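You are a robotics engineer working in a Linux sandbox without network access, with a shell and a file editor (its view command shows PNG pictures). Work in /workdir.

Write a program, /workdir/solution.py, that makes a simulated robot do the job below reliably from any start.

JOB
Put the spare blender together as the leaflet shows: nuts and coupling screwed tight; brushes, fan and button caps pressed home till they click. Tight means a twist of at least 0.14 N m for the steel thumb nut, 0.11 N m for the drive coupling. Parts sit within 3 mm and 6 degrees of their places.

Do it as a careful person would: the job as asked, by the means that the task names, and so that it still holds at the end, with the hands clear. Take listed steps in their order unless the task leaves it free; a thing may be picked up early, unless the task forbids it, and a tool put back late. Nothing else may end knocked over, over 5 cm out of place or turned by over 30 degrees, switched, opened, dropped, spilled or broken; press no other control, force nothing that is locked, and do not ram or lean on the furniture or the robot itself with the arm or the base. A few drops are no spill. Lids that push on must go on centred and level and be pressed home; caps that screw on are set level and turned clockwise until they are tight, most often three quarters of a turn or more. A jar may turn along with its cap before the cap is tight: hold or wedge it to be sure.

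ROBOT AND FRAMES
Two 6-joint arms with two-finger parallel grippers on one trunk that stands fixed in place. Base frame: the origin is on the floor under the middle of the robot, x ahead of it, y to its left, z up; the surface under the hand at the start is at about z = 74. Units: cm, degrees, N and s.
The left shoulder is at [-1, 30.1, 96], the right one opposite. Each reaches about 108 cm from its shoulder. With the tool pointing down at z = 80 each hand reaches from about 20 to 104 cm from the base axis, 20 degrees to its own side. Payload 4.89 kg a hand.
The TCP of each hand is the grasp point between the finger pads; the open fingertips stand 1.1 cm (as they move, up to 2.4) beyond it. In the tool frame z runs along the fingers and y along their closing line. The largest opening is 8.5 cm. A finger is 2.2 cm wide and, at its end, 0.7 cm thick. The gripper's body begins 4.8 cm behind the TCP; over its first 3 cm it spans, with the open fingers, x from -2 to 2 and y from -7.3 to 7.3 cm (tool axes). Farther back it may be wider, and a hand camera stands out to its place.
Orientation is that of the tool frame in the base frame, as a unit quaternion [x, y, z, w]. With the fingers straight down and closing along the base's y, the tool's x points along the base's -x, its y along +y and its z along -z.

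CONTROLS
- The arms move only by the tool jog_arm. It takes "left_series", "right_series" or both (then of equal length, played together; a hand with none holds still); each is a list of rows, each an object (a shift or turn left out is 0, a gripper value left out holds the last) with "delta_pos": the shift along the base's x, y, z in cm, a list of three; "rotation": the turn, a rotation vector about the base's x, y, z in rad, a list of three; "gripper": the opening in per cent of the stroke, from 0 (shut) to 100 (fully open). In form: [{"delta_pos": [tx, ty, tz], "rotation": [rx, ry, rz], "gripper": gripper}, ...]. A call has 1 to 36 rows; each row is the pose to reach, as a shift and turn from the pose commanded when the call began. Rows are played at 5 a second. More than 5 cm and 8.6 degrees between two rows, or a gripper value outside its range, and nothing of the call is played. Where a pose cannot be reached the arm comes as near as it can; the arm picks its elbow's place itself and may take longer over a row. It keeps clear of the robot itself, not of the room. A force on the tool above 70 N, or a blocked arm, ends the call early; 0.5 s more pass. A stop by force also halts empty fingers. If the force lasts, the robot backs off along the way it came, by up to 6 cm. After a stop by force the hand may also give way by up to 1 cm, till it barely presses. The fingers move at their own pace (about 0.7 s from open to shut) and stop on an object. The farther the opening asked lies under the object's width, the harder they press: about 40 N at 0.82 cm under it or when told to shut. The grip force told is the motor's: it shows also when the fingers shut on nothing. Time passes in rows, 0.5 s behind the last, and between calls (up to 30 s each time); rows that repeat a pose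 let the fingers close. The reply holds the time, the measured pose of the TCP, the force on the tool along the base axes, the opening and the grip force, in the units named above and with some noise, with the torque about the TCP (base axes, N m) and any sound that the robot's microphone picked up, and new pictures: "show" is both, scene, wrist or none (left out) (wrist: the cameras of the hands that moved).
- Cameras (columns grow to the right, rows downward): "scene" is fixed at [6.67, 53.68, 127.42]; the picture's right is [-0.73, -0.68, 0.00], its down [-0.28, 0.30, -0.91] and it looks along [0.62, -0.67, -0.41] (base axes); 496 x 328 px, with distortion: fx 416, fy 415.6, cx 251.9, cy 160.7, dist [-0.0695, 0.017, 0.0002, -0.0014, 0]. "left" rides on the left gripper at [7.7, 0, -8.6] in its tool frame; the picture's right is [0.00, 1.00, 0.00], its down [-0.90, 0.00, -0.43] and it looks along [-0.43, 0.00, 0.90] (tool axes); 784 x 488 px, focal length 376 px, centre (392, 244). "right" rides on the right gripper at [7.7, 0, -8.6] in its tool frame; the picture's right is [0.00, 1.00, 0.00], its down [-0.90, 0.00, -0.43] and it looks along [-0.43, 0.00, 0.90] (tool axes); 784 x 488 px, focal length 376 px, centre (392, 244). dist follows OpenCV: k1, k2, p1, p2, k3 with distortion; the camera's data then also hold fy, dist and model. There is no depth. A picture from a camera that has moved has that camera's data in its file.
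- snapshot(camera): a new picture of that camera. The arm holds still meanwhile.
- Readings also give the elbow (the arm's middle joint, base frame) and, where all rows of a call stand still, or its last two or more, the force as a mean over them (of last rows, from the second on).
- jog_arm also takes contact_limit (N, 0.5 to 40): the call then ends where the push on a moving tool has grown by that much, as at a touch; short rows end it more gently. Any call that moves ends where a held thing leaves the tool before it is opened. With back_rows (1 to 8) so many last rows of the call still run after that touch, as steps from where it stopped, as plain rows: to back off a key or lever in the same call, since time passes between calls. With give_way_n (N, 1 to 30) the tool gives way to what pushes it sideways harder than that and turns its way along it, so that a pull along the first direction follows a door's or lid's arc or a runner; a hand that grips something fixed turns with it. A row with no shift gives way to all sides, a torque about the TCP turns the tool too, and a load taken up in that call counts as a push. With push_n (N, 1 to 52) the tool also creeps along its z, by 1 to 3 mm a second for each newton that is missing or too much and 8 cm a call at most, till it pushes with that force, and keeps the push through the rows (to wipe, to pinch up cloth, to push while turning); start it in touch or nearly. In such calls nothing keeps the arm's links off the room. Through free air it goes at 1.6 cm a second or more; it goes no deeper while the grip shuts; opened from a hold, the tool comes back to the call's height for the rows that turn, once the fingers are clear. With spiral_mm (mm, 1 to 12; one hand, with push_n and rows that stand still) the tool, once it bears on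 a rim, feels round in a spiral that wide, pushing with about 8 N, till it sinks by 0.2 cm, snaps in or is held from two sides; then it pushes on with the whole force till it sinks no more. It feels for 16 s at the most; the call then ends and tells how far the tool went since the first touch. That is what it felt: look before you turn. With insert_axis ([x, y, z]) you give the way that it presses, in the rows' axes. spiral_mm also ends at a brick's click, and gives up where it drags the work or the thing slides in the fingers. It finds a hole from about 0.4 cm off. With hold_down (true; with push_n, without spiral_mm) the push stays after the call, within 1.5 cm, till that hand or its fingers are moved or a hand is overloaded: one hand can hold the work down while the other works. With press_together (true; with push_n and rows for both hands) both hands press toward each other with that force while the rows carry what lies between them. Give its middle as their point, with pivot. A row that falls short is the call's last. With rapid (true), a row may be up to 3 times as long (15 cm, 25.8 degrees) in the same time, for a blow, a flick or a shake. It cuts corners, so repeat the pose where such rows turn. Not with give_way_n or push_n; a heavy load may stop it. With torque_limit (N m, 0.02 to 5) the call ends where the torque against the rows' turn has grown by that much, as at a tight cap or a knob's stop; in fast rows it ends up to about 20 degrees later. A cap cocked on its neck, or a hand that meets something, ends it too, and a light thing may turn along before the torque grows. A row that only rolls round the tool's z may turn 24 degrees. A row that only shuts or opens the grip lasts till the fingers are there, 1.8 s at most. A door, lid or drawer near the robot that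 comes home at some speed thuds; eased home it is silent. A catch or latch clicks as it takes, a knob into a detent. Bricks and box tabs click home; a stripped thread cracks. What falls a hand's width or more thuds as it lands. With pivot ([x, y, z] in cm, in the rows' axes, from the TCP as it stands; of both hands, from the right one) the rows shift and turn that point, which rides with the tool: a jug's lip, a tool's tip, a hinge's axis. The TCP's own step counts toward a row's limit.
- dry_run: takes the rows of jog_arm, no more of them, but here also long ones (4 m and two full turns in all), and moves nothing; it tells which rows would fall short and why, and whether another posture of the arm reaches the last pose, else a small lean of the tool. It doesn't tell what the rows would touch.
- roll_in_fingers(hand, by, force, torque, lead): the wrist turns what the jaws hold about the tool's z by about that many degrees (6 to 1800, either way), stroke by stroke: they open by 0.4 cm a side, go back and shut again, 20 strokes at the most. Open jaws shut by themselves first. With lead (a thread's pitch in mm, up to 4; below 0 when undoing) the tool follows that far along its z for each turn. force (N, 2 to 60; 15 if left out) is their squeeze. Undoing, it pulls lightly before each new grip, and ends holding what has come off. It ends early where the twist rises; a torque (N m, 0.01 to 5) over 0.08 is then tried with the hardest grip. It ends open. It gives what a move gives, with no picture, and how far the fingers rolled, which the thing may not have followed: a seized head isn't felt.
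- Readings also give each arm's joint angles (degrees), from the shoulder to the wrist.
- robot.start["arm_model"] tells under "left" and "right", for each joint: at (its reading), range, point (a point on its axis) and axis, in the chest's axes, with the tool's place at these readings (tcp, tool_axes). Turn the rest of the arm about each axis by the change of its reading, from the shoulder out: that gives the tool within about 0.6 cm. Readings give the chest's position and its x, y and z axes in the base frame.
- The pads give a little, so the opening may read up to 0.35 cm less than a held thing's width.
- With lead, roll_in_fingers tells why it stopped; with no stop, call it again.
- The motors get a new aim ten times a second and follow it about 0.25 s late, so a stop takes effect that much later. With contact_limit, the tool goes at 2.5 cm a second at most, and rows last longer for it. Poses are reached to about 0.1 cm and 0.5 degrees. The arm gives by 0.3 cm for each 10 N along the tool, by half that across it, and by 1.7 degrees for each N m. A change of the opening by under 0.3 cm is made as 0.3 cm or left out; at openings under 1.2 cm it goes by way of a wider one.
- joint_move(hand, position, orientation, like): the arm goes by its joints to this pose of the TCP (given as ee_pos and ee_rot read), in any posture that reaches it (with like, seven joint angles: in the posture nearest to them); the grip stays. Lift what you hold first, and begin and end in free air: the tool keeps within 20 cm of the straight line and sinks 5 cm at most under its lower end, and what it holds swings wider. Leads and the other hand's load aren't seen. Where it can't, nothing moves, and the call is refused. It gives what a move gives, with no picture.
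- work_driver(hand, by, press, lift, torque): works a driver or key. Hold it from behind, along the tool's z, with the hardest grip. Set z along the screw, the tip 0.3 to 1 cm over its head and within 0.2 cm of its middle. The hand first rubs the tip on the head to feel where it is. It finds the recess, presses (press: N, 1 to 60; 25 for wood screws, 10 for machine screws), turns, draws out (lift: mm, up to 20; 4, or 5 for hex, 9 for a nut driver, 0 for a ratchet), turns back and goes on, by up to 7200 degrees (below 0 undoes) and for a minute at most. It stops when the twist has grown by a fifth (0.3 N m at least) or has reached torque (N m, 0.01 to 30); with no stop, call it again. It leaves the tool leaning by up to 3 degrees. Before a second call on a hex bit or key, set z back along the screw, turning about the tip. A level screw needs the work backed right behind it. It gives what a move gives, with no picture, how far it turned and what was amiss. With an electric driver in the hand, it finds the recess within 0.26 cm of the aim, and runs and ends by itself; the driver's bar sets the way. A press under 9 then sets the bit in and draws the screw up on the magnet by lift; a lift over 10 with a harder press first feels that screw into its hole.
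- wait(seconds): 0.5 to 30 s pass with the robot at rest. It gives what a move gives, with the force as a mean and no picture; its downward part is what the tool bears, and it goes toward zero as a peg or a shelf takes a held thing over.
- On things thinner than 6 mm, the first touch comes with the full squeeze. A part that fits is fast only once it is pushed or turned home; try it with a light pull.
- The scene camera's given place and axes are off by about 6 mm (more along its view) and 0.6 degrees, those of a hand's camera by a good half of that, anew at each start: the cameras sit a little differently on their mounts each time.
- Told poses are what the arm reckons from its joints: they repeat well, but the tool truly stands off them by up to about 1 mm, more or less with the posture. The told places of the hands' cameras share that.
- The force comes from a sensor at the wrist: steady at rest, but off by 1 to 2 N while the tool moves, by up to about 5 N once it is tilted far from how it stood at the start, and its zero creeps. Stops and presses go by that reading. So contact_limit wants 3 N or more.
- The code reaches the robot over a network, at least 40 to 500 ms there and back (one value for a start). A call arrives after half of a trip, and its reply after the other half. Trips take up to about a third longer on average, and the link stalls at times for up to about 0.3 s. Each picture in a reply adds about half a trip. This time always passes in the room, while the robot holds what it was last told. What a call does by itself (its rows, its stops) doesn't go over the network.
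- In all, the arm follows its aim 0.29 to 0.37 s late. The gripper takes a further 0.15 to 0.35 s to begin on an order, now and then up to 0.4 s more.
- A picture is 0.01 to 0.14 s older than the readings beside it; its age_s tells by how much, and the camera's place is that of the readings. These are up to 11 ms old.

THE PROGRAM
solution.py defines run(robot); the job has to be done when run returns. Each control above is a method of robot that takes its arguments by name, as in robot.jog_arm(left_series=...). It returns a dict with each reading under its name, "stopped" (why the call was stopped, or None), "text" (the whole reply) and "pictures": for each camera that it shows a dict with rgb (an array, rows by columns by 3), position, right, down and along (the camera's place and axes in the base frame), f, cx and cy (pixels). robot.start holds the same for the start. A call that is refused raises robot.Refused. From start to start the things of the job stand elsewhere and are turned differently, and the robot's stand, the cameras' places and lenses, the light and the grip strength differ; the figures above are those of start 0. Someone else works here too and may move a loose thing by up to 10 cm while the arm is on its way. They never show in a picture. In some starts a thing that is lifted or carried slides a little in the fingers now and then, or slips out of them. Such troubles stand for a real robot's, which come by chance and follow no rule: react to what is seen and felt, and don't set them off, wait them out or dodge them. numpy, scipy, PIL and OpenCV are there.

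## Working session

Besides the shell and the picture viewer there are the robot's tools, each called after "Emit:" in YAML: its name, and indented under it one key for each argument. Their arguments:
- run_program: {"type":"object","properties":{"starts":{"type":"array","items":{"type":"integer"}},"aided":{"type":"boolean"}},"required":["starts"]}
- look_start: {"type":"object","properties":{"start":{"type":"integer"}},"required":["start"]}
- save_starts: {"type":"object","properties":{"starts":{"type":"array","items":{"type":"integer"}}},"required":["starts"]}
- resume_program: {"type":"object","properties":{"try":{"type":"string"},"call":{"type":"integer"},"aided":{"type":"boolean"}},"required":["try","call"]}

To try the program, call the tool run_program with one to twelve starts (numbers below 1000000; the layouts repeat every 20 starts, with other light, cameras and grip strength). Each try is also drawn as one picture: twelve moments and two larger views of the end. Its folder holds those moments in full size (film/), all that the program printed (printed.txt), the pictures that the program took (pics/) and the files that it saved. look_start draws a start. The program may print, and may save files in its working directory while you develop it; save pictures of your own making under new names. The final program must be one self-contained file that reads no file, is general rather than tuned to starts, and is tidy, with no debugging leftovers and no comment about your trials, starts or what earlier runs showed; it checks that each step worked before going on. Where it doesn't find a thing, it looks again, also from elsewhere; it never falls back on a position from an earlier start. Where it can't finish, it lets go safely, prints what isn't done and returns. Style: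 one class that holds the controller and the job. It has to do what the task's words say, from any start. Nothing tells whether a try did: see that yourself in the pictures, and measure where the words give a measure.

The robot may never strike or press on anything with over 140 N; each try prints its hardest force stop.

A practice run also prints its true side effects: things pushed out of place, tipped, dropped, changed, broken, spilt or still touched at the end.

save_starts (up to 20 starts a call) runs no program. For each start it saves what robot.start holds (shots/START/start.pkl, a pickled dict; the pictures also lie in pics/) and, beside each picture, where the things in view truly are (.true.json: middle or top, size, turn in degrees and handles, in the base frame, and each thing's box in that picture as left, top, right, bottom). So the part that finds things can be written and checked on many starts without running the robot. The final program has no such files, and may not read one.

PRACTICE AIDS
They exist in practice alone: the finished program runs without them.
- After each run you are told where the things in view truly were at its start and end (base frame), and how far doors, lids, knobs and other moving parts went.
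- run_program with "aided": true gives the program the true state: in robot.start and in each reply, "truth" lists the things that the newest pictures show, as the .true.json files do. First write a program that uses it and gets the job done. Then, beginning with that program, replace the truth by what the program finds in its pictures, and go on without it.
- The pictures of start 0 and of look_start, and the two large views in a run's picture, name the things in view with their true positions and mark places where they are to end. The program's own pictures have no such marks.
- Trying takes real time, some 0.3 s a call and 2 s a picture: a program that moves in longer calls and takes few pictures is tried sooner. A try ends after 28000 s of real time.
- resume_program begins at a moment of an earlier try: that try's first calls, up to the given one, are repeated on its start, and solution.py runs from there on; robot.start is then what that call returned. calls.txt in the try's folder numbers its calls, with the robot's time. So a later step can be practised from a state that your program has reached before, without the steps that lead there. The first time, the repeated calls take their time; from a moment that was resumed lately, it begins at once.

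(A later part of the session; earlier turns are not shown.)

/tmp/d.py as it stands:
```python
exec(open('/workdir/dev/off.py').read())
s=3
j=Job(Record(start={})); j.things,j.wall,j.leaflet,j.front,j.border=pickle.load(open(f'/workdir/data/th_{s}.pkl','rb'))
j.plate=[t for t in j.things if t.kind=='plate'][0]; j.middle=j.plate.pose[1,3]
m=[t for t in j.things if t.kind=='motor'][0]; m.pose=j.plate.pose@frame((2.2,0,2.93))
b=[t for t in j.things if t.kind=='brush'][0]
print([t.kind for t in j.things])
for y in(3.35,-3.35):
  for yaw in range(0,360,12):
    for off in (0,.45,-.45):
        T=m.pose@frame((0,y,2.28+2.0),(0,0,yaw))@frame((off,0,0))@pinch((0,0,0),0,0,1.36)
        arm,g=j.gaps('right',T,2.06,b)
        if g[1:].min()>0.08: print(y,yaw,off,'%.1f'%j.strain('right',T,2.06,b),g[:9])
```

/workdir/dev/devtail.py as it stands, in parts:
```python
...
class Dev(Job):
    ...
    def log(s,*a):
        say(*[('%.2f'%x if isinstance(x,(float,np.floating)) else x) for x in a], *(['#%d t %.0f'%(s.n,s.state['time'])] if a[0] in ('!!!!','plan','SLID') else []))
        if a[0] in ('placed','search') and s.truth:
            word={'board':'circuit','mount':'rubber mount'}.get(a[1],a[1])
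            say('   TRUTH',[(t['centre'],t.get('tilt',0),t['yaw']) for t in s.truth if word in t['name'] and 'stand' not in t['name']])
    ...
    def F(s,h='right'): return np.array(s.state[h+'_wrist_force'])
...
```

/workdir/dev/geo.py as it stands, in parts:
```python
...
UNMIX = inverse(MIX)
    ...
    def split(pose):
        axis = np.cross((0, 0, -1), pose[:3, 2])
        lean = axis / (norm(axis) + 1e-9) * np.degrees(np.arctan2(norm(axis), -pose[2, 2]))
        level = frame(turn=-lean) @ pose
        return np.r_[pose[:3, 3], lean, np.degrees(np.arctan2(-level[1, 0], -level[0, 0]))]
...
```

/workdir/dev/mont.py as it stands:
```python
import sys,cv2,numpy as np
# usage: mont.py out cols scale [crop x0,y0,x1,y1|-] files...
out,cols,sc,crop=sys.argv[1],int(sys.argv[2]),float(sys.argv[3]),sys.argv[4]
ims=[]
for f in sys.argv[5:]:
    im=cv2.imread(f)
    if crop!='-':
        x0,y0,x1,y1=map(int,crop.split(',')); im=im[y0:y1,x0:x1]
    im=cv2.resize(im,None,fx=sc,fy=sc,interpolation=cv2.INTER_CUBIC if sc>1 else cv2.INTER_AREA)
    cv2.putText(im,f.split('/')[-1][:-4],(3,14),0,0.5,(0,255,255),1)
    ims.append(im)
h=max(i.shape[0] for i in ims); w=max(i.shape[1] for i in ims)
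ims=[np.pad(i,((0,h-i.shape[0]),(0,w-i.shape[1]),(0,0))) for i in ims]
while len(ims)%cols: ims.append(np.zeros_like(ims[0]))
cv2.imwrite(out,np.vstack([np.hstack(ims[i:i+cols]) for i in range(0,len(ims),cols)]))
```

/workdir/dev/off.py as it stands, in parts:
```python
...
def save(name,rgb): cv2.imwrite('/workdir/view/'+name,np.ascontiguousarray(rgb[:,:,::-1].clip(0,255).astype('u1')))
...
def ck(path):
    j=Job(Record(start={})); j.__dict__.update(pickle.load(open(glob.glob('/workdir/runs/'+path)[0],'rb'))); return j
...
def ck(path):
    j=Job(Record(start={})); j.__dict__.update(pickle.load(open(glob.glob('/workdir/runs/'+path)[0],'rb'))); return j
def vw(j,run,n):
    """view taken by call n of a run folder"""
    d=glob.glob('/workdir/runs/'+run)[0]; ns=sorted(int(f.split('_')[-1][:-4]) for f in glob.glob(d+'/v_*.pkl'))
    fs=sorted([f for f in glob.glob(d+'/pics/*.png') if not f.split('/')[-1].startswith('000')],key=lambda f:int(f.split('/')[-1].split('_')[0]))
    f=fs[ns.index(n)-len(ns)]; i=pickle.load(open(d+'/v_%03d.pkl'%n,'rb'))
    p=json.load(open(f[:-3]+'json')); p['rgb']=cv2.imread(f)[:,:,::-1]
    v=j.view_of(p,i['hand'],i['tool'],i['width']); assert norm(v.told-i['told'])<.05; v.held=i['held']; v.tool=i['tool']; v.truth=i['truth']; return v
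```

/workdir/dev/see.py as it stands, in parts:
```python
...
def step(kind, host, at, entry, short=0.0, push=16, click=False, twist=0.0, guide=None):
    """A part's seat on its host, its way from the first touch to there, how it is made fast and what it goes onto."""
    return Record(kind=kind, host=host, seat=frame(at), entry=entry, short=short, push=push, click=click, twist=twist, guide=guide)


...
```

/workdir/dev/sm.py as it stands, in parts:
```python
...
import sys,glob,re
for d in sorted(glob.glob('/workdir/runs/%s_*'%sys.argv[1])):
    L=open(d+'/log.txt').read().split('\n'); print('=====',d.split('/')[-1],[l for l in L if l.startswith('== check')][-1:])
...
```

```bash
cd /workdir; awk '/step 19 red/,0' runs/021_start32/log.txt | cut -c1-190 | sed -n 12,150p | grep -v '^==\|^host\|^group'
```

```text
seen red [ 47.88 -17.67  74.13] [-0.14  0.08  0.13] [ 0.01 -0.   -0.  ] match 0.84 paint 0.75 spread [0.18 0.43 1.03]
seen red [ 47.91 -17.59  73.99] [-0.11  0.16 -0.01] [ 0.01 -0.01 -0.  ] match 0.86 paint 0.75 spread [0.12 0.09 0.28]
   grip #778 p [ 0.01  0.02 -0.  ] F [ 0.5 -0.5  0.4] T [0.08, 0.08, 0.0] w 2.08 g 43.2
held False red [-0.04  0.04  0.  ] [-0.   -0.02  0.  ] match [0.72] 35
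held True red [-0.  0.  0.] [-0.   -0.02  0.  ] match [0.72 0.72 0.13 0.13] 35
   lifted #780 p [-0.04  0.    2.51] F [0.8 0.  0. ] T [0.0, 0.14, -0.03] w 2.08 g 43.2
held True red [ 0.   -0.    0.05] [-0.   -0.02 -0.  ] match [0.72 0.72 0.1  0.1 ] 36
   #790 jog_arm stopped in row 7: touch
   down #790 p [ 0.02 -0.04  0.5 ] F [ 1.8 -1.8 -0.7] T [0.09, 0.11, -0.02] w 2.08 g 43.5
   #791 jog_arm stopped in row 4: touch
   down #791 p [ 0.01 -0.05  0.07] F [ 1.  -0.2  1.3] T [0.03, 0.1, -0.01] w 2.08 g 43.1
   push 8 #792 p [ 0.04 -0.04  0.06] F [-0.1 -0.7  7.6] T [0.03, 0.15, 0.0] w 2.08 g 43.3
   push 16 #793 p [ 0.05 -0.05  0.05] F [-2.6 -1.4 14.6] T [0.01, 0.18, -0.01] w 2.08 g 43.6
   push 26 #794 p [ 0.06 -0.07  0.02] F [-5.1 -1.9 25.9] T [0.0, 0.26, -0.01] w 2.08 g 43.5
   push 36 #795 p [ 0.09 -0.05 -0.32] F [-4.6 -4.8 34.5] T [0.05, 0.3, 0.01] w 2.08 g 42.8
   push 46 #796 p [ 0.1  -0.05 -0.33] F [-7.  -2.9 46.4] T [0.07, 0.5, -0.01] w 2.08 g 43.1
   push 52 #797 p [ 0.1  -0.05 -0.33] F [-8.6 -3.2 53.5] T [0.04, 0.56, -0.03] w 2.08 g 43.0
NOT HOME
held True red [-0.   -0.01 -0.19] [ 0.   -0.02  0.  ] match [0.75 0.13 0.13 0.25] 36
SLID [-0.   -0.01 -0.2 ] [0.01 0.   0.  ] #801 t 2102
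   down #809 p [ 0.09 -0.06 -0.13] F [ 0.6 -0.1  4.8] T [-0.04, 0.12, -0.01] w 2.08 g 43.1
   push 8 #810 p [ 0.1  -0.04 -0.14] F [1.4 0.1 9.2] T [-0.02, 0.11, -0.01] w 2.08 g 43.3
   push 16 #811 p [ 0.13 -0.05 -0.15] F [-1.7 -1.  16.5] T [-0.05, 0.18, 0.0] w 2.08 g 42.8
   push 26 #812 p [ 0.14 -0.05 -0.15] F [-2.1 -1.1 25.6] T [-0.02, 0.27, 0.0] w 2.08 g 43.0
   push 36 #813 p [ 0.14 -0.05 -0.15] F [-4.  -1.7 35. ] T [-0.05, 0.37, -0.02] w 2.08 g 43.0
   push 46 #814 p [ 0.14 -0.05 -0.16] F [-6.5 -2.7 46.5] T [-0.01, 0.51, -0.02] w 2.08 g 43.2
   push 52 #815 p [ 0.13 -0.05 -0.17] F [-7.3 -2.6 51.7] T [-0.06, 0.58, -0.01] w 2.08 g 43.2
NOT HOME
held True red [ 0.    0.   -0.07] [-0.   -0.02 -0.  ] match [0.74 0.24 0.24 0.2 ] 35
   down #821 p [ 0.02 -0.02 -0.08] F [ 0.2 -0.3  4.3] T [0.04, 0.09, -0.01] w 2.08 g 43.1
   push 8 #822 p [ 0.01 -0.02 -0.08] F [ 1.2 -0.1  7.5] T [0.01, 0.09, -0.02] w 2.08 g 42.6
   push 16 #823 p [ 0.04 -0.01 -0.09] F [-0.3 -0.5 14.6] T [0.02, 0.09, -0.01] w 2.08 g 43.1
   push 26 #824 p [ 0.04 -0.01 -0.09] F [-2.4 -1.4 26.3] T [0.05, 0.3, -0.02] w 2.08 g 43.0
   push 36 #825 p [ 0.05 -0.01 -0.09] F [-4.4 -2.  35.9] T [0.05, 0.38, -0.03] w 2.08 g 42.9
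   push 46 #826 p [ 0.05 -0.01 -0.1 ] F [-6.8 -2.7 47.3] T [0.03, 0.53, -0.02] w 2.08 g 43.0
   push 52 #827 p [ 0.05 -0.01 -0.1 ] F [-7.7 -3.  52.3] T [0.02, 0.59, -0.02] w 2.08 g 42.9
NOT HOME
!!!! the red does not go home #829 t 2153
   #831 jog_arm stopped in row 8: touch
   down #831 p [-0.05  0.09 -0.02] F [0.3 0.2 0.9] T [-0.02, 0.04, -0.01] w 2.08 g 42.1
plan red right 13.53 direct [ 58.36 -21.69  85.46] tool z [ 0.  0. -1.] x [-0.67  0.75 -0.  ] #833 t 2164
seen red [ 47.93 -17.48  74.07] [0.02 0.12 0.08] [ 0.01 -0.    0.  ] match 0.85 paint 0.74 spread [0.19 0.43 1.04]
seen red [ 47.93 -17.47  74.05] [0.02 0.12 0.06] [ 0.01 -0.01  0.  ] match 0.87 paint 0.73 spread [0.11 0.08 0.27]
   grip #852 p [-0.02 -0.01  0.06] F [ 0.5 -0.1  0. ] T [0.04, 0.08, -0.02] w 2.08 g 46.1
held False red [0.03 0.06 0.  ] [-0.   -0.02 -0.  ] match [0.72] 37
held True red [-0.    0.    0.01] [-0.   -0.02  0.  ] match [0.73 0.73 0.14 0.14] 37
   lifted #854 p [-0.04 -0.01  2.49] F [ 0.4  0.3 -0.7] T [-0.05, 0.09, -0.02] w 2.08 g 46.7
held True red [ 0.   -0.01  0.06] [ 0.01 -0.02 -0.  ] match [0.7  0.7  0.09 0.09] 37
   #859 jog_arm stopped in row 8: touch
   down #859 p [-0.01  0.01  0.12] F [ 0.9 -0.5  1.2] T [0.08, 0.14, 0.0] w 2.08 g 46.5
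   #860 jog_arm stopped in row 3: touch
   down #860 p [0.   0.02 0.12] F [ 0.8 -0.7  1.1] T [0.12, 0.11, 0.0] w 2.08 g 46.4
   push 8 #861 p [ 0.02 -0.01  0.11] F [ 1.5 -0.2  9.5] T [0.06, 0.09, -0.01] w 2.08 g 46.5
   push 16 #862 p [0.04 0.   0.11] F [ 1.  -0.6 14.2] T [0.08, 0.15, 0.0] w 2.08 g 47.1
   push 26 #863 p [0.04 0.01 0.09] F [-1.7 -0.6 25.5] T [0.03, 0.23, -0.01] w 2.08 g 46.8
   push 36 #864 p [ 0.08  0.02 -0.35] F [-4.9 -1.3 32.8] T [0.0, 0.23, 0.01] w 2.08 g 46.0
   push 46 #865 p [ 0.09  0.02 -0.36] F [-7.6 -2.1 46.7] T [-0.06, 0.47, 0.0] w 2.08 g 45.5
   push 52 #866 p [ 0.09  0.02 -0.37] F [-8.1 -2.3 51.5] T [-0.08, 0.56, 0.0] w 2.08 g 46.1
NOT HOME
held True red [ 0.   -0.    0.81] [-0.01  0.01 -0.  ] match [0.05 0.02 0.3  0.29] 41
SLID [ 0.   -0.01  0.8 ] [-0.    0.03 -0.  ] #870 t 2231
   down #873 p [-0.04 -0.03 -0.3 ] F [0.8 0.4 0. ] T [-0.05, 0.12, 0.01] w 2.08 g 46.3
   push 8 #874 p [ 0.02 -0.03 -1.06] F [ 1.7 -0.4  0.5] T [0.02, 0.07, 0.0] w 2.08 g 45.8
   push 16 #875 p [ 0.03  0.   -1.15] F [ 0.1  0.1 16.3] T [-0.09, 0.1, 0.0] w 2.08 g 45.9
   push 26 #876 p [ 0.07  0.01 -1.15] F [-1.5 -0.4 25.4] T [-0.1, 0.25, 0.01] w 2.08 g 46.1
   push 36 #877 p [ 0.07  0.02 -1.16] F [-4.4 -1.3 37.5] T [-0.13, 0.44, 0.02] w 2.08 g 45.8
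   push 46 #878 p [ 0.08  0.02 -1.16] F [-6.3 -2.  46.6] T [-0.13, 0.54, 0.02] w 2.08 g 46.2
   push 52 #879 p [ 0.08  0.02 -1.17] F [-7.1 -2.2 51.2] T [-0.13, 0.59, 0.0] w 2.08 g 46.4
NOT HOME
held True red [-0.   -0.   -0.05] [-0.  0. -0.] match [ 0.28  0.28 -0.01 -0.  ] 40
   down #885 p [-0.    0.02 -0.33] F [-0.1 -0.4  0.3] T [0.06, -0.01, 0.0] w 2.08 g 45.3
   push 8 #886 p [ 0.07 -0.   -1.15] F [2.6 0.1 0.5] T [-0.05, 0.07, -0.01] w 2.08 g 45.2
   push 16 #887 p [ 0.11  0.03 -1.18] F [ 1.   0.1 14. ] T [-0.07, 0.15, -0.01] w 2.08 g 45.5
   push 26 #888 p [ 0.12  0.03 -1.19] F [-1.9 -0.9 25.6] T [-0.07, 0.21, -0.01] w 2.08 g 45.6
   push 36 #889 p [ 0.12  0.03 -1.2 ] F [-4.4 -1.6 37.6] T [-0.08, 0.38, -0.01] w 2.08 g 45.8
   push 46 #890 p [ 0.12  0.03 -1.2 ] F [-5.8 -1.9 44.8] T [-0.11, 0.46, -0.01] w 2.08 g 45.9
   push 52 #891 p [ 0.13  0.05 -1.22] F [-7.5 -2.2 51.7] T [-0.12, 0.49, 0.0] w 2.08 g 45.9
NOT HOME
!!!! the red does not go home #893 t 2276
   down #895 p [ 0.01 -0.   -0.3 ] F [0.7 0.1 0.8] T [-0.02, 0.12, 0.0] w 2.08 g 46.1
plan red right 13.43 direct [ 58.33 -21.69  85.52] tool z [ 0. -0. -1.] x [-0.67  0.75 -0.  ] #897 t 2286
seen red [ 48.   -17.48  74.12] [-0.02  0.27  0.12] [ 0.   -0.01 -0.  ] match 0.84 paint 0.74 spread [0.19 0.44 1.02]
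seen red [ 48.   -17.45  74.02] [-0.02  0.3   0.02] [ 0.   -0.01  0.  ] match 0.87 paint 0.74 spread [0.12 0.09 0.27]
   grip #910 p [-0.09  0.07 -0.03] F [0.6 0.2 0. ] T [-0.03, 0.11, -0.02] w 2.05 g 47.0
held False red [0.04 0.04 0.  ] [-0.   -0.02 -0.  ] match [0.73] 36
held True red [-0.  0.  0.] [-0.   -0.02 -0.  ] match [ 0.74  0.76  0.12 -0.01] 35
   lifted #912 p [ 0.   -0.01  2.49] F [ 0.8 -0.3 -0.3] T [0.06, 0.12, -0.03] w 2.05 g 47.3
held True red [ 0.   -0.    0.06] [ 0.   -0.02  0.  ] match [0.7  0.7  0.14 0.14] 36
   #917 jog_arm stopped in row 7: touch
   down #917 p [-0.01  0.04  0.13] F [-0.1  0.   1.5] T [0.0, 0.02, 0.0] w 2.05 g 46.7
   #918 jog_arm stopped in row 3: touch
   down #918 p [-0.    0.05  0.13] F [0.3 0.2 0.9] T [-0.01, 0.07, 0.01] w 2.05 g 47.4
   push 8 #919 p [0.02 0.05 0.12] F [-1.7 -0.7  7.5] T [-0.02, 0.05, 0.0] w 2.05 g 46.2
   push 16 #920 p [0.03 0.04 0.11] F [-3.3 -1.1 14.8] T [-0.02, 0.09, 0.0] w 2.05 g 47.0
   push 26 #921 p [0.03 0.02 0.1 ] F [-2.6 -1.  25.7] T [-0.06, 0.12, 0.0] w 2.05 g 46.6
   #922 jog_arm heard: snap
   push 36 #922 p [ 0.05 -0.01 -0.3 ] F [-6.2 -4.6 31.8] T [-0.09, 0.16, -0.02] w 2.08 g 46.5
placed red [-0.04  0.01  0.11] [-0.28 -0.56  0.  ] match [0.9  0.9  0.63] 113 paint 0.82
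   TRUTH []
```

```bash
cd /workdir; cat > dev/pr.py <<'EOF'
# pr.py RUN kinds: press profiles
import sys,glob,re
for d in sorted(glob.glob('/workdir/runs/%s_*'%sys.argv[1])):
    L=open(d+'/log.txt').read().split('\n'); step=''; cur=[]
    for l in L:
        if l.startswith('####'): step=l[10:]
        m=re.match(r'\s+(down|spiral|push \d+) #\d+ p \[(.*?)\] F \[(.*?)\].* g (\S+)',l)
        if m:
            p=list(map(float,m.group(2).split())); F=list(map(float,m.group(3).split())); g=m.group(4)
            cur.append('%s%.2f'%({'d':'d','s':'S(%.2f,%.2f)'%(p[0],p[1]),'p':'%d:'%F[2]}[m.group(1)[0]],p[2]))
        if 'heard' in l: cur.append('*'+l.split('heard: ')[1][:5])
        if l.startswith('plan'): cur=[]
        if l.startswith(('placed','NOT')) :
            if any(k in step for k in sys.argv[2].split(',')): print(d[-2:],step.split()[1][:5],'g',g,' '.join(cur),'|',re.sub(r' +',' ',' '.join(l.split(']')[0].split()[2:])) or 'FAIL')
            cur=[]
EOF
python3 dev/pr.py 021 brush,fan,green,blue,yellow,red,seal
```

```text
25 brush g 42.3 d1.37 d1.35 S(0.02,-0.01)0.75 8:0.63 15:0.52 *snap 19:0.05 | [ 0.06 -0.01 0.07
25 brush g 41.9 d0.58 d0.57 7:0.57 14:0.47 *snap 24:0.02 | [ 0.05 0.07 -0.04
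25 fan g 43.7 d4.73 d4.70 S(-0.10,-0.06)0.38 7:0.37 14:0.34 24:0.23 *snap 34:0.05 | [-0.03 -0.07 0.1
25 seal g 29.7 d1.48 d1.18 d1.11 5:0.84 8:0.26 25:-0.07 | [-0.01 0.05 0.04
25 green g 39.7 d0.43 d0.40 S(-0.06,-0.07)-0.01 6:-0.03 16:-0.06 *snap 26:-0.19 | [-0.03 0.03 -0.13
25 blue g 40.3 d0.00 7:-0.01 14:-0.02 *snap 24:-0.13 | [ 0.06 -0.03 -0.06
25 yello g 40.0 d0.10 d0.10 6:0.09 16:0.08 *snap 23:-0.07 | [ 0.05 0.01 -0.16
25 red g 40.6 d0.09 7:0.07 14:0.06 24:-0.01 *snap 34:-0.34 | [ 0.03 -0.02 0.02
26 brush g 40.7 d1.24 d1.19 S(-0.11,-0.24)0.28 6:0.27 15:0.26 19:-0.20 35:-0.35 46:-0.36 53:-0.37 | FAIL
26 brush g 39.9 d1.98 S(-0.25,0.67)1.46 2:1.46 9:1.32 18:1.06 31:0.94 40:0.91 44:0.74 | FAIL
26 brush g 39.9 d1.85 S(-0.12,0.58)1.39 3:1.30 10:1.07 20:0.82 32:0.80 41:0.79 47:0.79 | FAIL
27 brush g 48.4 d1.08 d0.34 d0.34 6:0.29 *snap 11:-0.02 | [-0.02 0.01 0.12
27 brush g 46.5 d0.67 d0.51 d0.49 8:0.48 14:0.38 *snap 21:-0.10 | [ 0.07 0.06 -0.01
27 fan g 39.8 d4.61 d4.61 S(0.01,-0.04)0.25 8:0.23 17:0.22 *snap 25:0.06 | [0.05 0. 0.02
27 seal g 29.3 d1.65 d1.53 d1.53 9:1.53 14:1.46 16:0.73 30:-0.11 | [0.06 0.01 0.1
27 green g 44.9 d-0.04 7:-0.05 14:-0.06 26:-0.08 *snap 35:-0.37 | [-0.02 0.06 -0.09
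27 blue g 44.8 d0.61 d0.61 S(0.10,-0.17)0.16 7:0.15 16:0.14 *snap 24:0.03 | [ 0.06 -0.01 -0.08
27 yello g 45.3 d0.45 d-0.01 8:-0.01 16:-0.03 *snap 26:-0.15 | [ 0.07 0.04 -0.07
27 red g 45.3 d0.02 7:0.02 15:0.01 *snap 24:-0.09 | [ 0.04 0.01 -0.07
28 brush g 41.9 d0.43 d0.43 8:0.43 *snap 10:0.05 | [ 0.02 -0.02 -0.02
28 brush g 41.7 d0.47 d0.44 8:0.44 *snap 12:0.01 | [0.01 0.03 0.03
28 fan g 43.6 d4.67 d4.66 S(-0.04,-0.01)0.29 9:0.27 15:0.26 *snap 24:0.16 | [-0.01 -0.02 0.03
28 seal g 29.2 d1.74 d1.73 7:1.72 13:1.41 15:0.52 34:-0.09 | [ 0.03 -0.01 0.05
28 green g 38.5 d0.03 8:0.03 17:0.01 *snap 24:-0.10 | [ 0.03 -0.01 0.01
28 blue g 40.1 d-0.04 6:-0.04 15:-0.05 25:-0.07 *snap 36:-0.33 | [ 0.03 0.01 -0.12
28 yello g 39.7 d0.06 7:0.05 15:0.03 *snap 24:-0.08 | [ 0.03 0.02 -0.02
28 red g 37.2 d0.43 d-0.01 8:-0.02 *snap 16:-0.11 | [ 0.06 0.04 -0.07
29 brush g 41.4 d0.40 d0.35 6:0.32 *snap 13:0.00 | [ 0.01 0.02 -0.08
29 brush g 40.8 d0.54 d0.54 8:0.50 14:0.39 *snap 22:-0.17 | [0.06 0.03 0.01
29 fan g 42.8 d4.71 d0.37 d0.37 6:0.36 14:0.35 *snap 24:0.26 | [ 0.01 -0.03 0.15
29 seal g 43.9 d1.62 d0.91 d0.18 d0.13 8:0.10 | [-0. 0.04 0.1
29 green g 38.7 d0.05 9:0.05 15:0.04 *snap 23:-0.09 | [-0.03 -0.01 -0.05
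29 blue g 40.3 d0.57 d0.08 8:0.07 *snap 12:-0.04 | [ 0.02 -0.02 -0.06
29 yello g 38.8 d0.48 d0.45 S(0.14,-0.07)-0.00 8:-0.02 14:-0.02 *snap 25:-0.17 | [ 0.02 0.03 -0.
29 red g 38.3 d-0.09 8:-0.10 17:-0.12 *snap 25:-0.21 | [ 0.08 0.01 -0.12
30 brush g 42.7 d1.26 d0.80 d0.55 d0.54 6:0.54 15:0.47 *snap 24:-0.03 | [ 0.04 -0.03 0.03
30 brush g 40.1 d0.61 d0.60 7:0.60 14:0.54 *snap 22:0.04 | [0.03 0.06 0.04
30 fan g 32.2 d4.72 d4.72 S(-0.03,-0.09)0.31 7:0.30 16:0.29 27:0.27 *snap 34:-0.01 | [ 0.03 -0.02 0.07
30 seal g 25.5 d1.74 d1.74 S(-0.38,-0.29)1.36 8:1.33 14:1.30 22:1.05 22:-0.06 | [-0.29 -0.08 -0.01
30 green g 39.4 d-0.06 8:-0.06 17:-0.07 *snap 24:-0.19 | [-0.06 0.04 -0.06
30 blue g 38.0 d0.10 d0.10 8:0.09 15:0.08 *snap 22:-0.06 | [ 0.04 0.01 -0.12
30 yello g 40.9 d0.10 8:0.08 15:0.07 *snap 24:-0.03 | [ 0.06 0.04 -0.05
30 red g 39.3 d0.40 d0.36 S(0.21,0.00)-0.04 6:-0.06 *snap 16:-0.19 | [ 0.07 0.01 -0.06
31 brush g 48.4 d0.46 d0.46 8:0.46 15:0.36 *snap 23:-0.07 | [ 0.03 -0.07 -0.05
31 brush g 47.0 d0.50 d0.49 7:0.47 14:0.40 *snap 22:-0.06 | [0.01 0.06 0.03
31 fan g 42.8 d4.99 d4.99 S(0.08,-0.20)0.54 6:0.53 16:0.52 24:0.40 *snap 34:0.21 | [ 0.05 -0.02 -0.03
31 seal g 49.1 d1.79 d1.78 S(0.38,0.05)1.35 5:1.35 16:1.31 25:1.23 25:0.41 43:-0.10 | [0.17 0.01 0.18
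31 green g 42.6 d0.62 d0.16 d0.16 9:0.14 *snap 14:0.03 | [-0.05 -0.01 0.13
31 blue g 43.8 d0.62 d0.61 S(0.05,-0.14)0.15 8:0.13 15:0.12 *snap 25:-0.00 | [ 0.04 -0.01 -0.01
31 yello g 44.0 d0.60 d0.54 S(0.18,0.09)0.17 9:0.15 16:0.14 *snap 24:0.04 | [0.02 0.06 0.03
31 red g 43.1 d0.01 8:0.00 13:0.00 *snap 23:-0.15 | [0.02 0.04 0.01
32 brush g 48.5 d0.52 d0.52 7:0.52 14:0.45 *snap 23:-0.07 | [ 0.04 -0.02 -0.01
32 brush g 49.1 d1.26 d0.57 d0.56 7:0.56 14:0.48 *snap 22:-0.00 | [0.04 0.08 0.06
32 fan g 49.1 d4.67 d4.71 S(-0.01,-0.04)0.36 7:0.35 16:0.34 25:0.24 *snap 34:0.09 | [ 0.03 -0.02 0.1
32 seal g 35.3 d1.84 d1.84 S(-0.08,0.04)0.93 6:0.90 8:0.30 24:0.05 | [-0.07 -0.03 0.01
32 green g 47.2 d-0.01 7:-0.01 *snap 12:-0.11 | [-0.05 0.03 0.
32 blue g 45.2 d0.57 d0.55 S(0.07,-0.15)0.09 9:0.07 *snap 13:-0.03 | [ 0.09 -0.06 0.04
32 yello g 47.1 d0.66 d0.65 S(0.10,-0.08)0.20 10:0.18 16:0.17 *snap 24:0.08 | [ 0.1 -0.02 -0.02
32 red g 43.0 d0.50 d0.07 7:0.06 14:0.05 25:0.02 34:-0.32 46:-0.33 53:-0.33 | FAIL
32 red g 43.2 d-0.13 9:-0.14 16:-0.15 25:-0.15 35:-0.15 46:-0.16 51:-0.17 | FAIL
32 red g 42.9 d-0.08 7:-0.08 14:-0.09 26:-0.09 35:-0.09 47:-0.10 52:-0.10 | FAIL
32 red g 46.1 d0.12 d0.12 9:0.11 14:0.11 25:0.09 32:-0.35 46:-0.36 51:-0.37 | FAIL
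32 red g 46.4 d-0.30 0:-1.06 16:-1.15 25:-1.15 37:-1.16 46:-1.16 51:-1.17 | FAIL
32 red g 45.9 d-0.33 0:-1.15 14:-1.18 25:-1.19 37:-1.20 44:-1.20 51:-1.22 | FAIL
32 red g 46.5 d0.13 d0.13 7:0.12 14:0.11 25:0.10 *snap 31:-0.30 | [-0.04 0.01 0.11
```

```bash
cd /workdir/runs/021_start26; ls 2[3-7]*.jpg | tr '\n' ' '; python3 ../../dev/mont.py /workdir/view/m.jpg 2 0.75 400,250,1200,850 240_held1.jpg 240_host.jpg 255_held1.jpg 274_held1.jpg
```

```text
237_held0.jpg 237_held1.jpg 240_held1.jpg 240_host.jpg 255_held1.jpg 255_host.jpg 274_held1.jpg 274_host.jpg 
```

View /workdir/view/m.jpg

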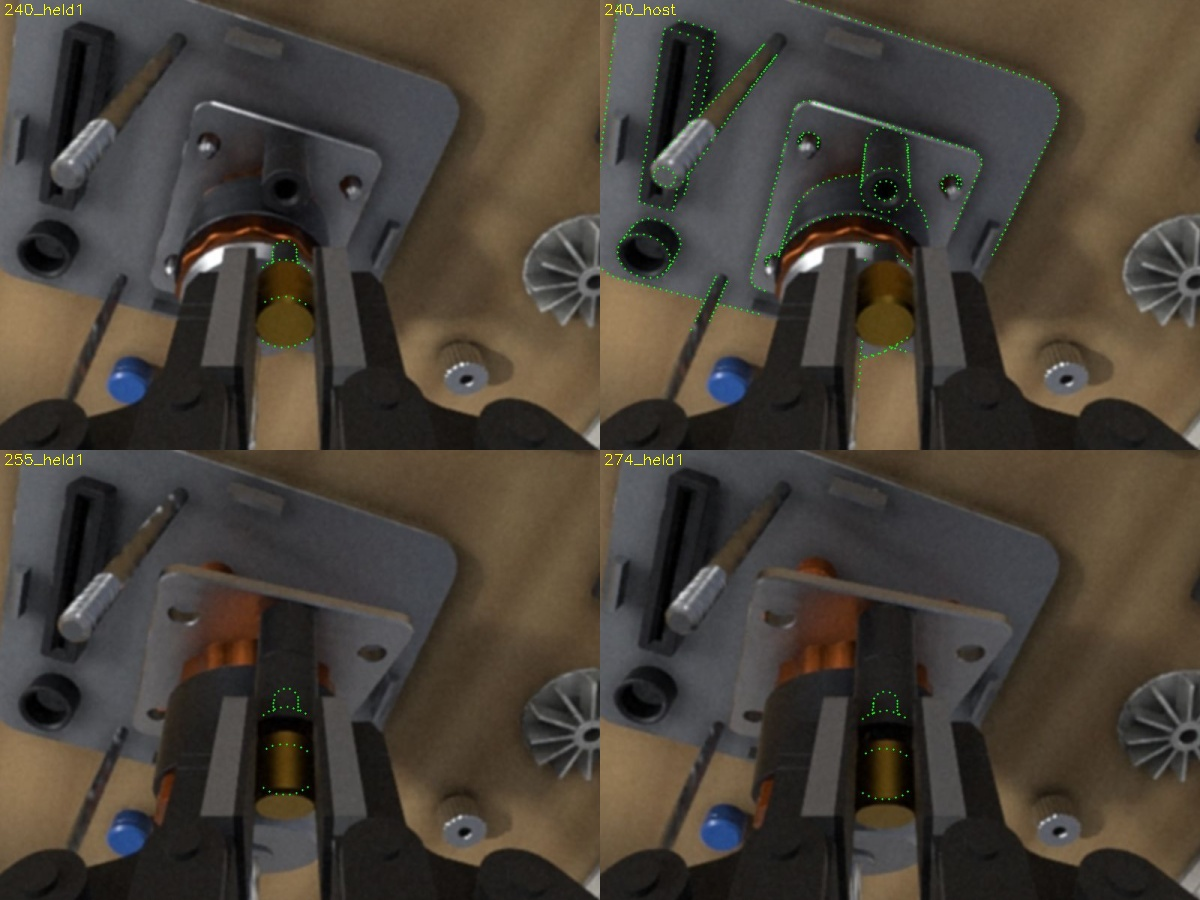

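```bash
cd /workdir; awk '/step 9 board/,/step 10/' runs/021_start25/log.txt | cut -c1-170 | grep -v '^==\|^group\|stopped in'; python3 dev/pr.py 021 board,deck,housing,motor,capacitor
```

```text
#### step 9 board
plan board right 2.95 direct [ 53.36 -20.38  75.8 ] tool z [ 0.06 -0.04 -1.  ] x [-0.01 -1.   -0.  ] #387 t 682
seen board [ 75.18 -22.9   74.25] [-0.08  0.13  0.03] [ 1.14 -0.03  0.11] match 0.82 paint 0.79 spread [0.34 0.29 0.75]
seen board [ 75.21 -22.96  74.39] [-0.05  0.07  0.18] [0.72 0.23 0.54] match 0.81 paint 0.77 spread [0.14 0.13 0.21]
   grip #395 p [-0.02  0.01  0.01] F [0.7 0.7 0.2] T [-0.08, 0.08, -0.01] w 0.2 g 38.3
held False board [ 0.06 -0.02  0.  ] [-0.04 -0.   -0.  ] match [0.87] 63
held True board [0.   0.   0.01] [-0.04  0.    0.  ] match [0.87 0.87 0.87 0.87] 63
   lifted #397 p [-0.06  0.02  2.46] F [ 0.5  1.  -1.3] T [-0.12, 0.05, -0.05] w 0.2 g 38.2
held True board [ 0.   -0.01 -0.02] [-0.05  0.   -0.06] match [0.88 0.88 0.88 0.88] 96
host plate [-0.    0.    0.01 -0.   -0.02  0.02] match 0.84 331 spread [0.07 0.06 0.15]
   down #401 p [0.03 0.07 1.5 ] F [ 0.5  0.7 -1.7] T [-0.07, 0.06, -0.01] w 0.2 g 38.2
   down #402 p [0.01 0.06 0.67] F [0.3 0.3 0.8] T [-0.02, 0.09, -0.01] w 0.2 g 38.3
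   down #403 p [0.01 0.06 0.67] F [1.  0.9 0. ] T [-0.05, 0.13, -0.02] w 0.2 g 38.1
   push 8 #404 p [0.03 0.03 0.66] F [-0.7 -0.5  7.2] T [0.09, 0.19, 0.02] w 0.2 g 38.2
   push 16 #405 p [0.03 0.01 0.64] F [-1.1 -1.6 16.3] T [0.29, 0.23, 0.03] w 0.2 g 38.3
NOT HOME
held True board [ 0.    0.03 -0.08] [-0.09  0.    0.14] match [0.87 0.88 0.88 0.88] 98
host plate [-0.    0.    0.   -0.02 -0.02  0.05] match 0.83 339 spread [0.07 0.07 0.16]
   down #417 p [0.   0.03 0.68] F [1.1 1.  1. ] T [-0.03, 0.09, -0.01] w 0.2 g 38.4
   down #418 p [0.   0.02 0.68] F [0.4 0.8 0.7] T [-0.02, 0.07, 0.0] w 0.2 g 38.3
   push 8 #419 p [0.02 0.   0.67] F [-0.4 -0.2  7.5] T [0.07, 0.11, 0.01] w 0.2 g 38.6
   push 16 #420 p [ 0.02 -0.02  0.65] F [-1.  -1.1 16.9] T [0.24, 0.16, 0.0] w 0.2 g 38.7
NOT HOME
held True board [0.   0.01 0.31] [-0.1 -0.  -0. ] match [0.89 0.89 0.89 0.88] 92
SLID [0.   0.01 0.31] [-0.07 -0.   -0.  ] #424 t 741
host plate [-0.    0.    0.   -0.01 -0.02  0.01] match 0.84 341 spread [0.07 0.06 0.15]
   down #427 p [0.01 0.04 1.28] F [ 1.1  0.6 -1.1] T [-0.06, 0.14, -0.03] w 0.2 g 38.3
   down #428 p [0.04 0.06 0.38] F [0.7 0.4 0.6] T [0.05, 0.1, -0.02] w 0.2 g 39.0
   down #429 p [0.04 0.06 0.38] F [0.7 0.5 0.2] T [-0.01, 0.1, -0.03] w 0.2 g 38.8
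   push 8 #430 p [0.02 0.03 0.36] F [ 0.8 -0.3  6.7] T [0.15, 0.12, -0.02] w 0.2 g 38.3
   push 16 #431 p [0.04 0.01 0.35] F [-0.6 -1.2 14.3] T [0.3, 0.14, 0.0] w 0.2 g 38.4
NOT HOME
!!!! the board does not go home #433 t 756
held True board [ 0.   -0.   -0.01] [-0.08  0.   -0.04] match [0.89 0.89 0.89 0.88] 92
host holder [ 0.    0.   -0.01 -0.01 -0.    0.  ] match 0.85 90 spread [0.12 0.16 0.38]
   down #443 p [ 0.07 -0.01  0.02] F [0.8 0.6 0.3] T [-0.06, 0.09, -0.02] w 0.2 g 38.3
plan board right 2.81 direct [ 53.36 -20.35  75.76] tool z [ 0.05 -0.03 -1.  ] x [-0. -1. -0.] #445 t 774
seen board [ 75.22 -22.91  74.26] [0.06 0.04 0.26] [-0.79 -2.19 -0.2 ] match 0.78 paint 0.71 spread [0.34 0.27 0.71]
seen board [ 75.24 -22.95  74.36] [ 0.08 -0.    0.37] [-0.25  0.2   0.35] match 0.77 paint 0.67 spread [0.12 0.12 0.19]
   grip #455 p [-0.01  0.05 -0.03] F [ 0.6  0.5 -0.5] T [-0.08, 0.07, -0.03] w 0.2 g 37.9
held False board [ 0.04  0.   -0.  ] [-0.02  0.    0.  ] match [0.87] 65
held True board [ 0. -0. -0.] [-0.01  0.    0.  ] match [0.87 0.87 0.87 0.87] 65
   lifted #457 p [-0.05  0.07  2.42] F [ 0.1  0.9 -1.2] T [-0.12, 0.02, -0.05] w 0.2 g 38.7
held True board [ 0.   -0.    0.13] [-0.03  0.01 -0.03] match [0.89 0.89 0.89 0.89] 99
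host plate [ 0.   -0.    0.    0.01 -0.01 -0.02] match 0.85 341 spread [0.07 0.07 0.15]
   down #462 p [0.02 0.01 1.14] F [0.5 0.6 0. ] T [-0.06, 0.07, -0.02] w 0.2 g 38.7
   down #463 p [0.01 0.02 1.13] F [ 0.6  0.4 -0.2] T [-0.02, 0.08, -0.03] w 0.2 g 38.0
   #464 jog_arm the right tool went since the first touch: [0.09, 0.01, 0.04]
   spiral #464 p [0.09 0.03 0.16] F [ 2.7 12.5  8.7] T [0.24, -0.01, 0.47] w 0.25 g 38.4
   push 8 #465 p [0.09 0.02 0.17] F [ 2.4 13.1  8.6] T [0.25, -0.03, 0.46] w 0.25 g 38.4
   push 16 #466 p [0.09 0.02 0.16] F [ 0.8 13.  15.7] T [0.2, 0.05, 0.47] w 0.25 g 38.5
placed board [0.16 0.13 0.13] [-0.15  0.18 -1.46] match [0.65 0.64 0.82] 238 paint 0.54
   TRUTH [([52.8, -20.2, 78.5], 3, -92.0)]
#### step 10 housing
25 motor g 43.8 d0.09 3:0.09 | [0.05 0.07 0.01
25 capac g 25.1 d0.20 d0.20 7:0.20 15:0.20 | [-0.02 0.03 -0.25
25 board g 38.3 d1.50 d0.67 d0.67 7:0.66 16:0.64 | FAIL
25 board g 38.7 d0.68 d0.68 7:0.67 16:0.65 | FAIL
25 board g 38.4 d1.28 d0.38 d0.38 6:0.36 14:0.35 | FAIL
25 board g 38.5 d1.14 d1.13 S(0.09,0.03)0.16 8:0.17 15:0.16 | [0.16 0.13 0.13
25 housi g 41.2 d0.01 4:-0.01 | [ 0.01 -0.06 0.04
25 deck g 43.9 d2.44 d2.40 S(-0.26,0.18)-0.04 6:-0.04 | [-0.27 0.18 0.
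26 motor g 34.9 d0.12 d0.10 4:0.11 | [-0.04 0.05 -0.03
27 motor g 48.3 d0.12 d0.12 3:0.12 | [ 0.03 0.02 -0.02
27 capac g 28.8 d-0.19 7:-0.19 | [ 0.02 -0.01 -0.27
27 board g 42.3 d1.15 d1.09 S(0.02,-0.05)0.13 7:0.14 | [0.04 0.02 0.07
27 housi g 44.9 d-0.16 4:-0.17 | [-0.01 0.03 -0.03
27 deck g 47.5 d2.34 d2.35 S(0.05,0.02)2.33 5:2.33 12:2.26 | FAIL
27 deck g 47.0 d-0.06 4:-0.06 | [ 0.02 0. -0.04
28 motor g 39.3 d0.15 d0.14 3:0.13 | [ 0.03 0.05 -0.01
28 capac g 25.6 d0.04 7:0.04 | [ 0.03 0.02 -0.29
28 board g 37.7 d0.07 7:0.07 | [ 0.05 -0.01 0.08
28 housi g 40.2 d-0.00 5:-0.00 | [-0.05 0.03 0.01
28 deck g 42.3 d0.03 7:0.03 | [ 0.01 -0.12 0.01
29 motor g 37.3 d0.39 d0.39 2:0.36 11:0.33 | [ 0.06 -0.02 -0.
29 capac g 43.9 d0.17 d0.17 8:0.17 17:0.17 | [ 0. -0.02 -0.18
29 board g 37.1 d0.06 8:0.06 | [ 0.07 -0.03 0.03
29 housi g 40.0 d-0.00 6:-0.01 | [ 0.05 -0.01 0.01
29 deck g 42.2 d0.02 5:0.02 | [-0.01 -0. 0.01
30 motor g 34.3 d0.23 d0.22 4:0.22 13:0.22 | [ 0.07 0.08 -0.09
30 capac g 22.5 d0.02 8:0.02 | [-0.04 0.01 -0.24
30 board g 37.3 d1.12 d1.05 S(0.04,-0.13)0.12 7:0.11 | [0.04 0.01 0.1
30 housi g 39.8 d-0.17 5:-0.23 | [ 0.01 0.03 -0.02
30 deck g 42.3 d-0.02 5:-0.02 | [0.02 0.03 0.03
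31 motor g 47.8 d0.18 d0.18 2:0.18 11:0.18 | [ 0.06 0.06 -0.
31 capac g 34.8 d-0.17 6:-0.18 | [-0.03 0.03 -0.19
31 board g 42.0 d0.06 5:0.05 | [0.04 0.03 0.06
31 housi g 45.2 d-0.03 7:-0.04 | [ 0.08 -0.04 -0.09
31 deck g 46.6 d-0.04 6:-0.04 | [ 0. -0.01 -0.08
32 motor g 49.1 d0.24 d0.24 2:0.23 10:0.22 | [ 0.11 0.08 -0.02
32 capac g 26.5 d0.01 8:0.01 | [-0.03 0. -0.25
32 board g 44.5 d0.09 8:0.09 | [0.03 0.03 0.09
32 housi g 47.1 d-0.06 6:-0.06 | [ 0.01 -0.02 -0.03
32 deck g 49.2 d0.02 8:0.02 | [0.06 0.05 0.01
```

```bash
cd /workdir/runs/021_start25; ls 39*.jpg 4[0-6]*.jpg | tr '\n' ' '; python3 ../../dev/mont.py /workdir/view/m.jpg 2 0.9 450,200,1150,800 396_held0.jpg 399_host.jpg 424_held1.jpg 459_host.jpg 2>&1 | tail -1
```

```text
391_seen.jpg 396_held0.jpg 396_held1.jpg 399_held1.jpg 399_host.jpg 409_held1.jpg 409_host.jpg 424_held1.jpg 424_host.jpg 435_held1.jpg 435_host.jpg 447_seen.jpg 449_seen.jpg 456_held0.jpg 456_held1.jpg 459_held1.jpg 459_host.jpg 
```

View /workdir/view/m.jpg

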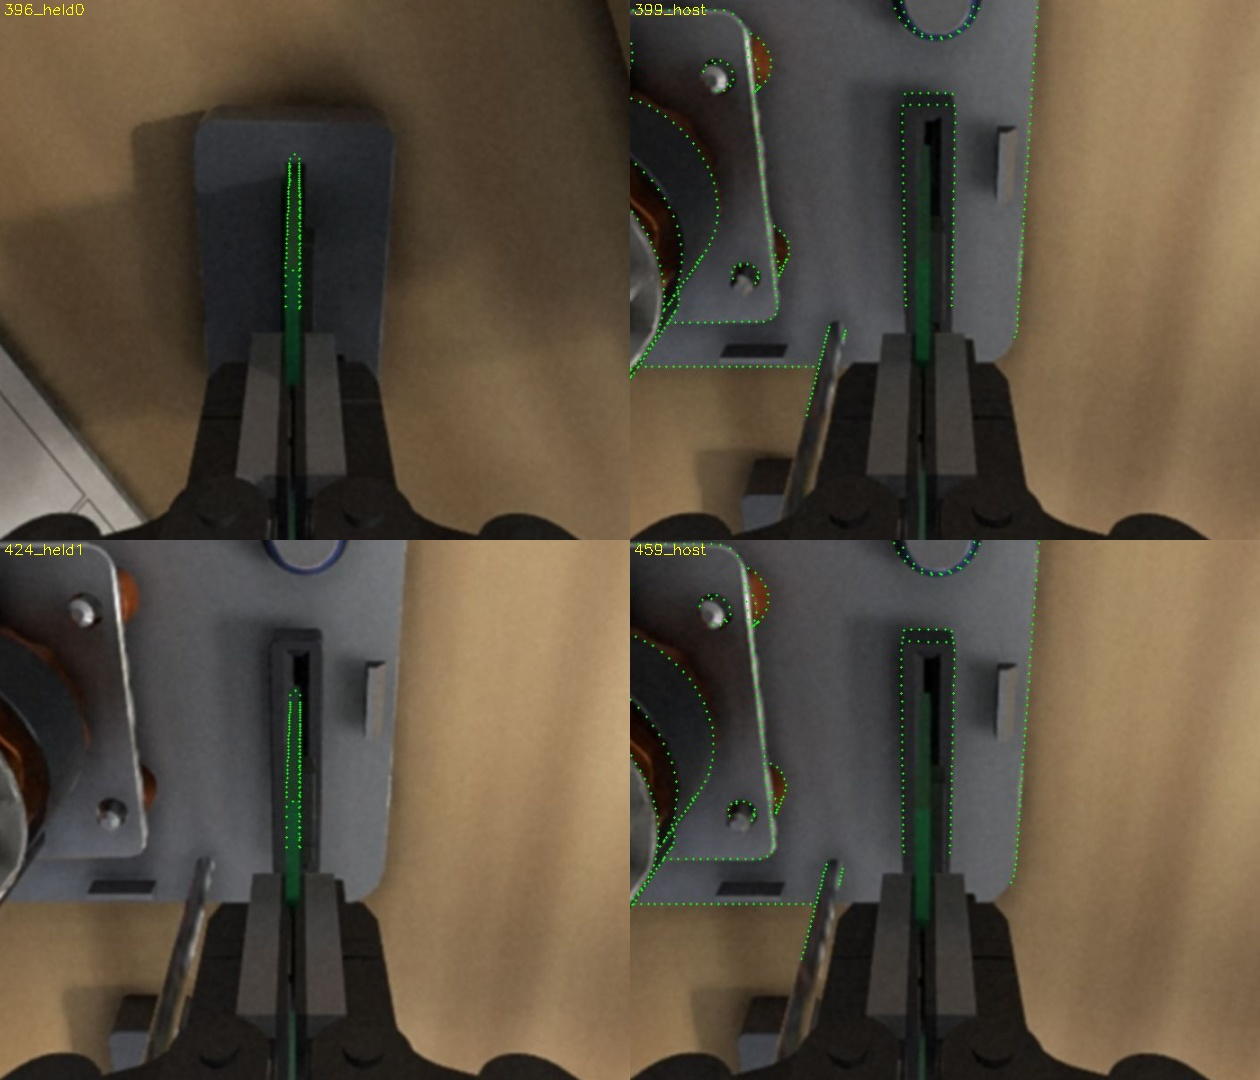

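```bash
cd /workdir; cat > /tmp/a.py <<'EOF'
exec(open('/workdir/dev/off.py').read())
j=ck('021_start25/ck_399.pkl')
T=[]
for n in (396,399,409,424,435,456,459):
    v=vw(j,'021_start25',n); im=(v.mixed@UNMIX)[170:320,365:420]
    im=cv2.resize((im/255).clip(0,1)**.6*255,None,fx=4,fy=5,interpolation=cv2.INTER_CUBIC); cv2.putText(im,str(n),(3,14),0,.5,(255,255,0),1); T.append(im)
save('m.jpg',np.hstack(T))
EOF
python3 /tmp/a.py
```

```text
(no output)
```

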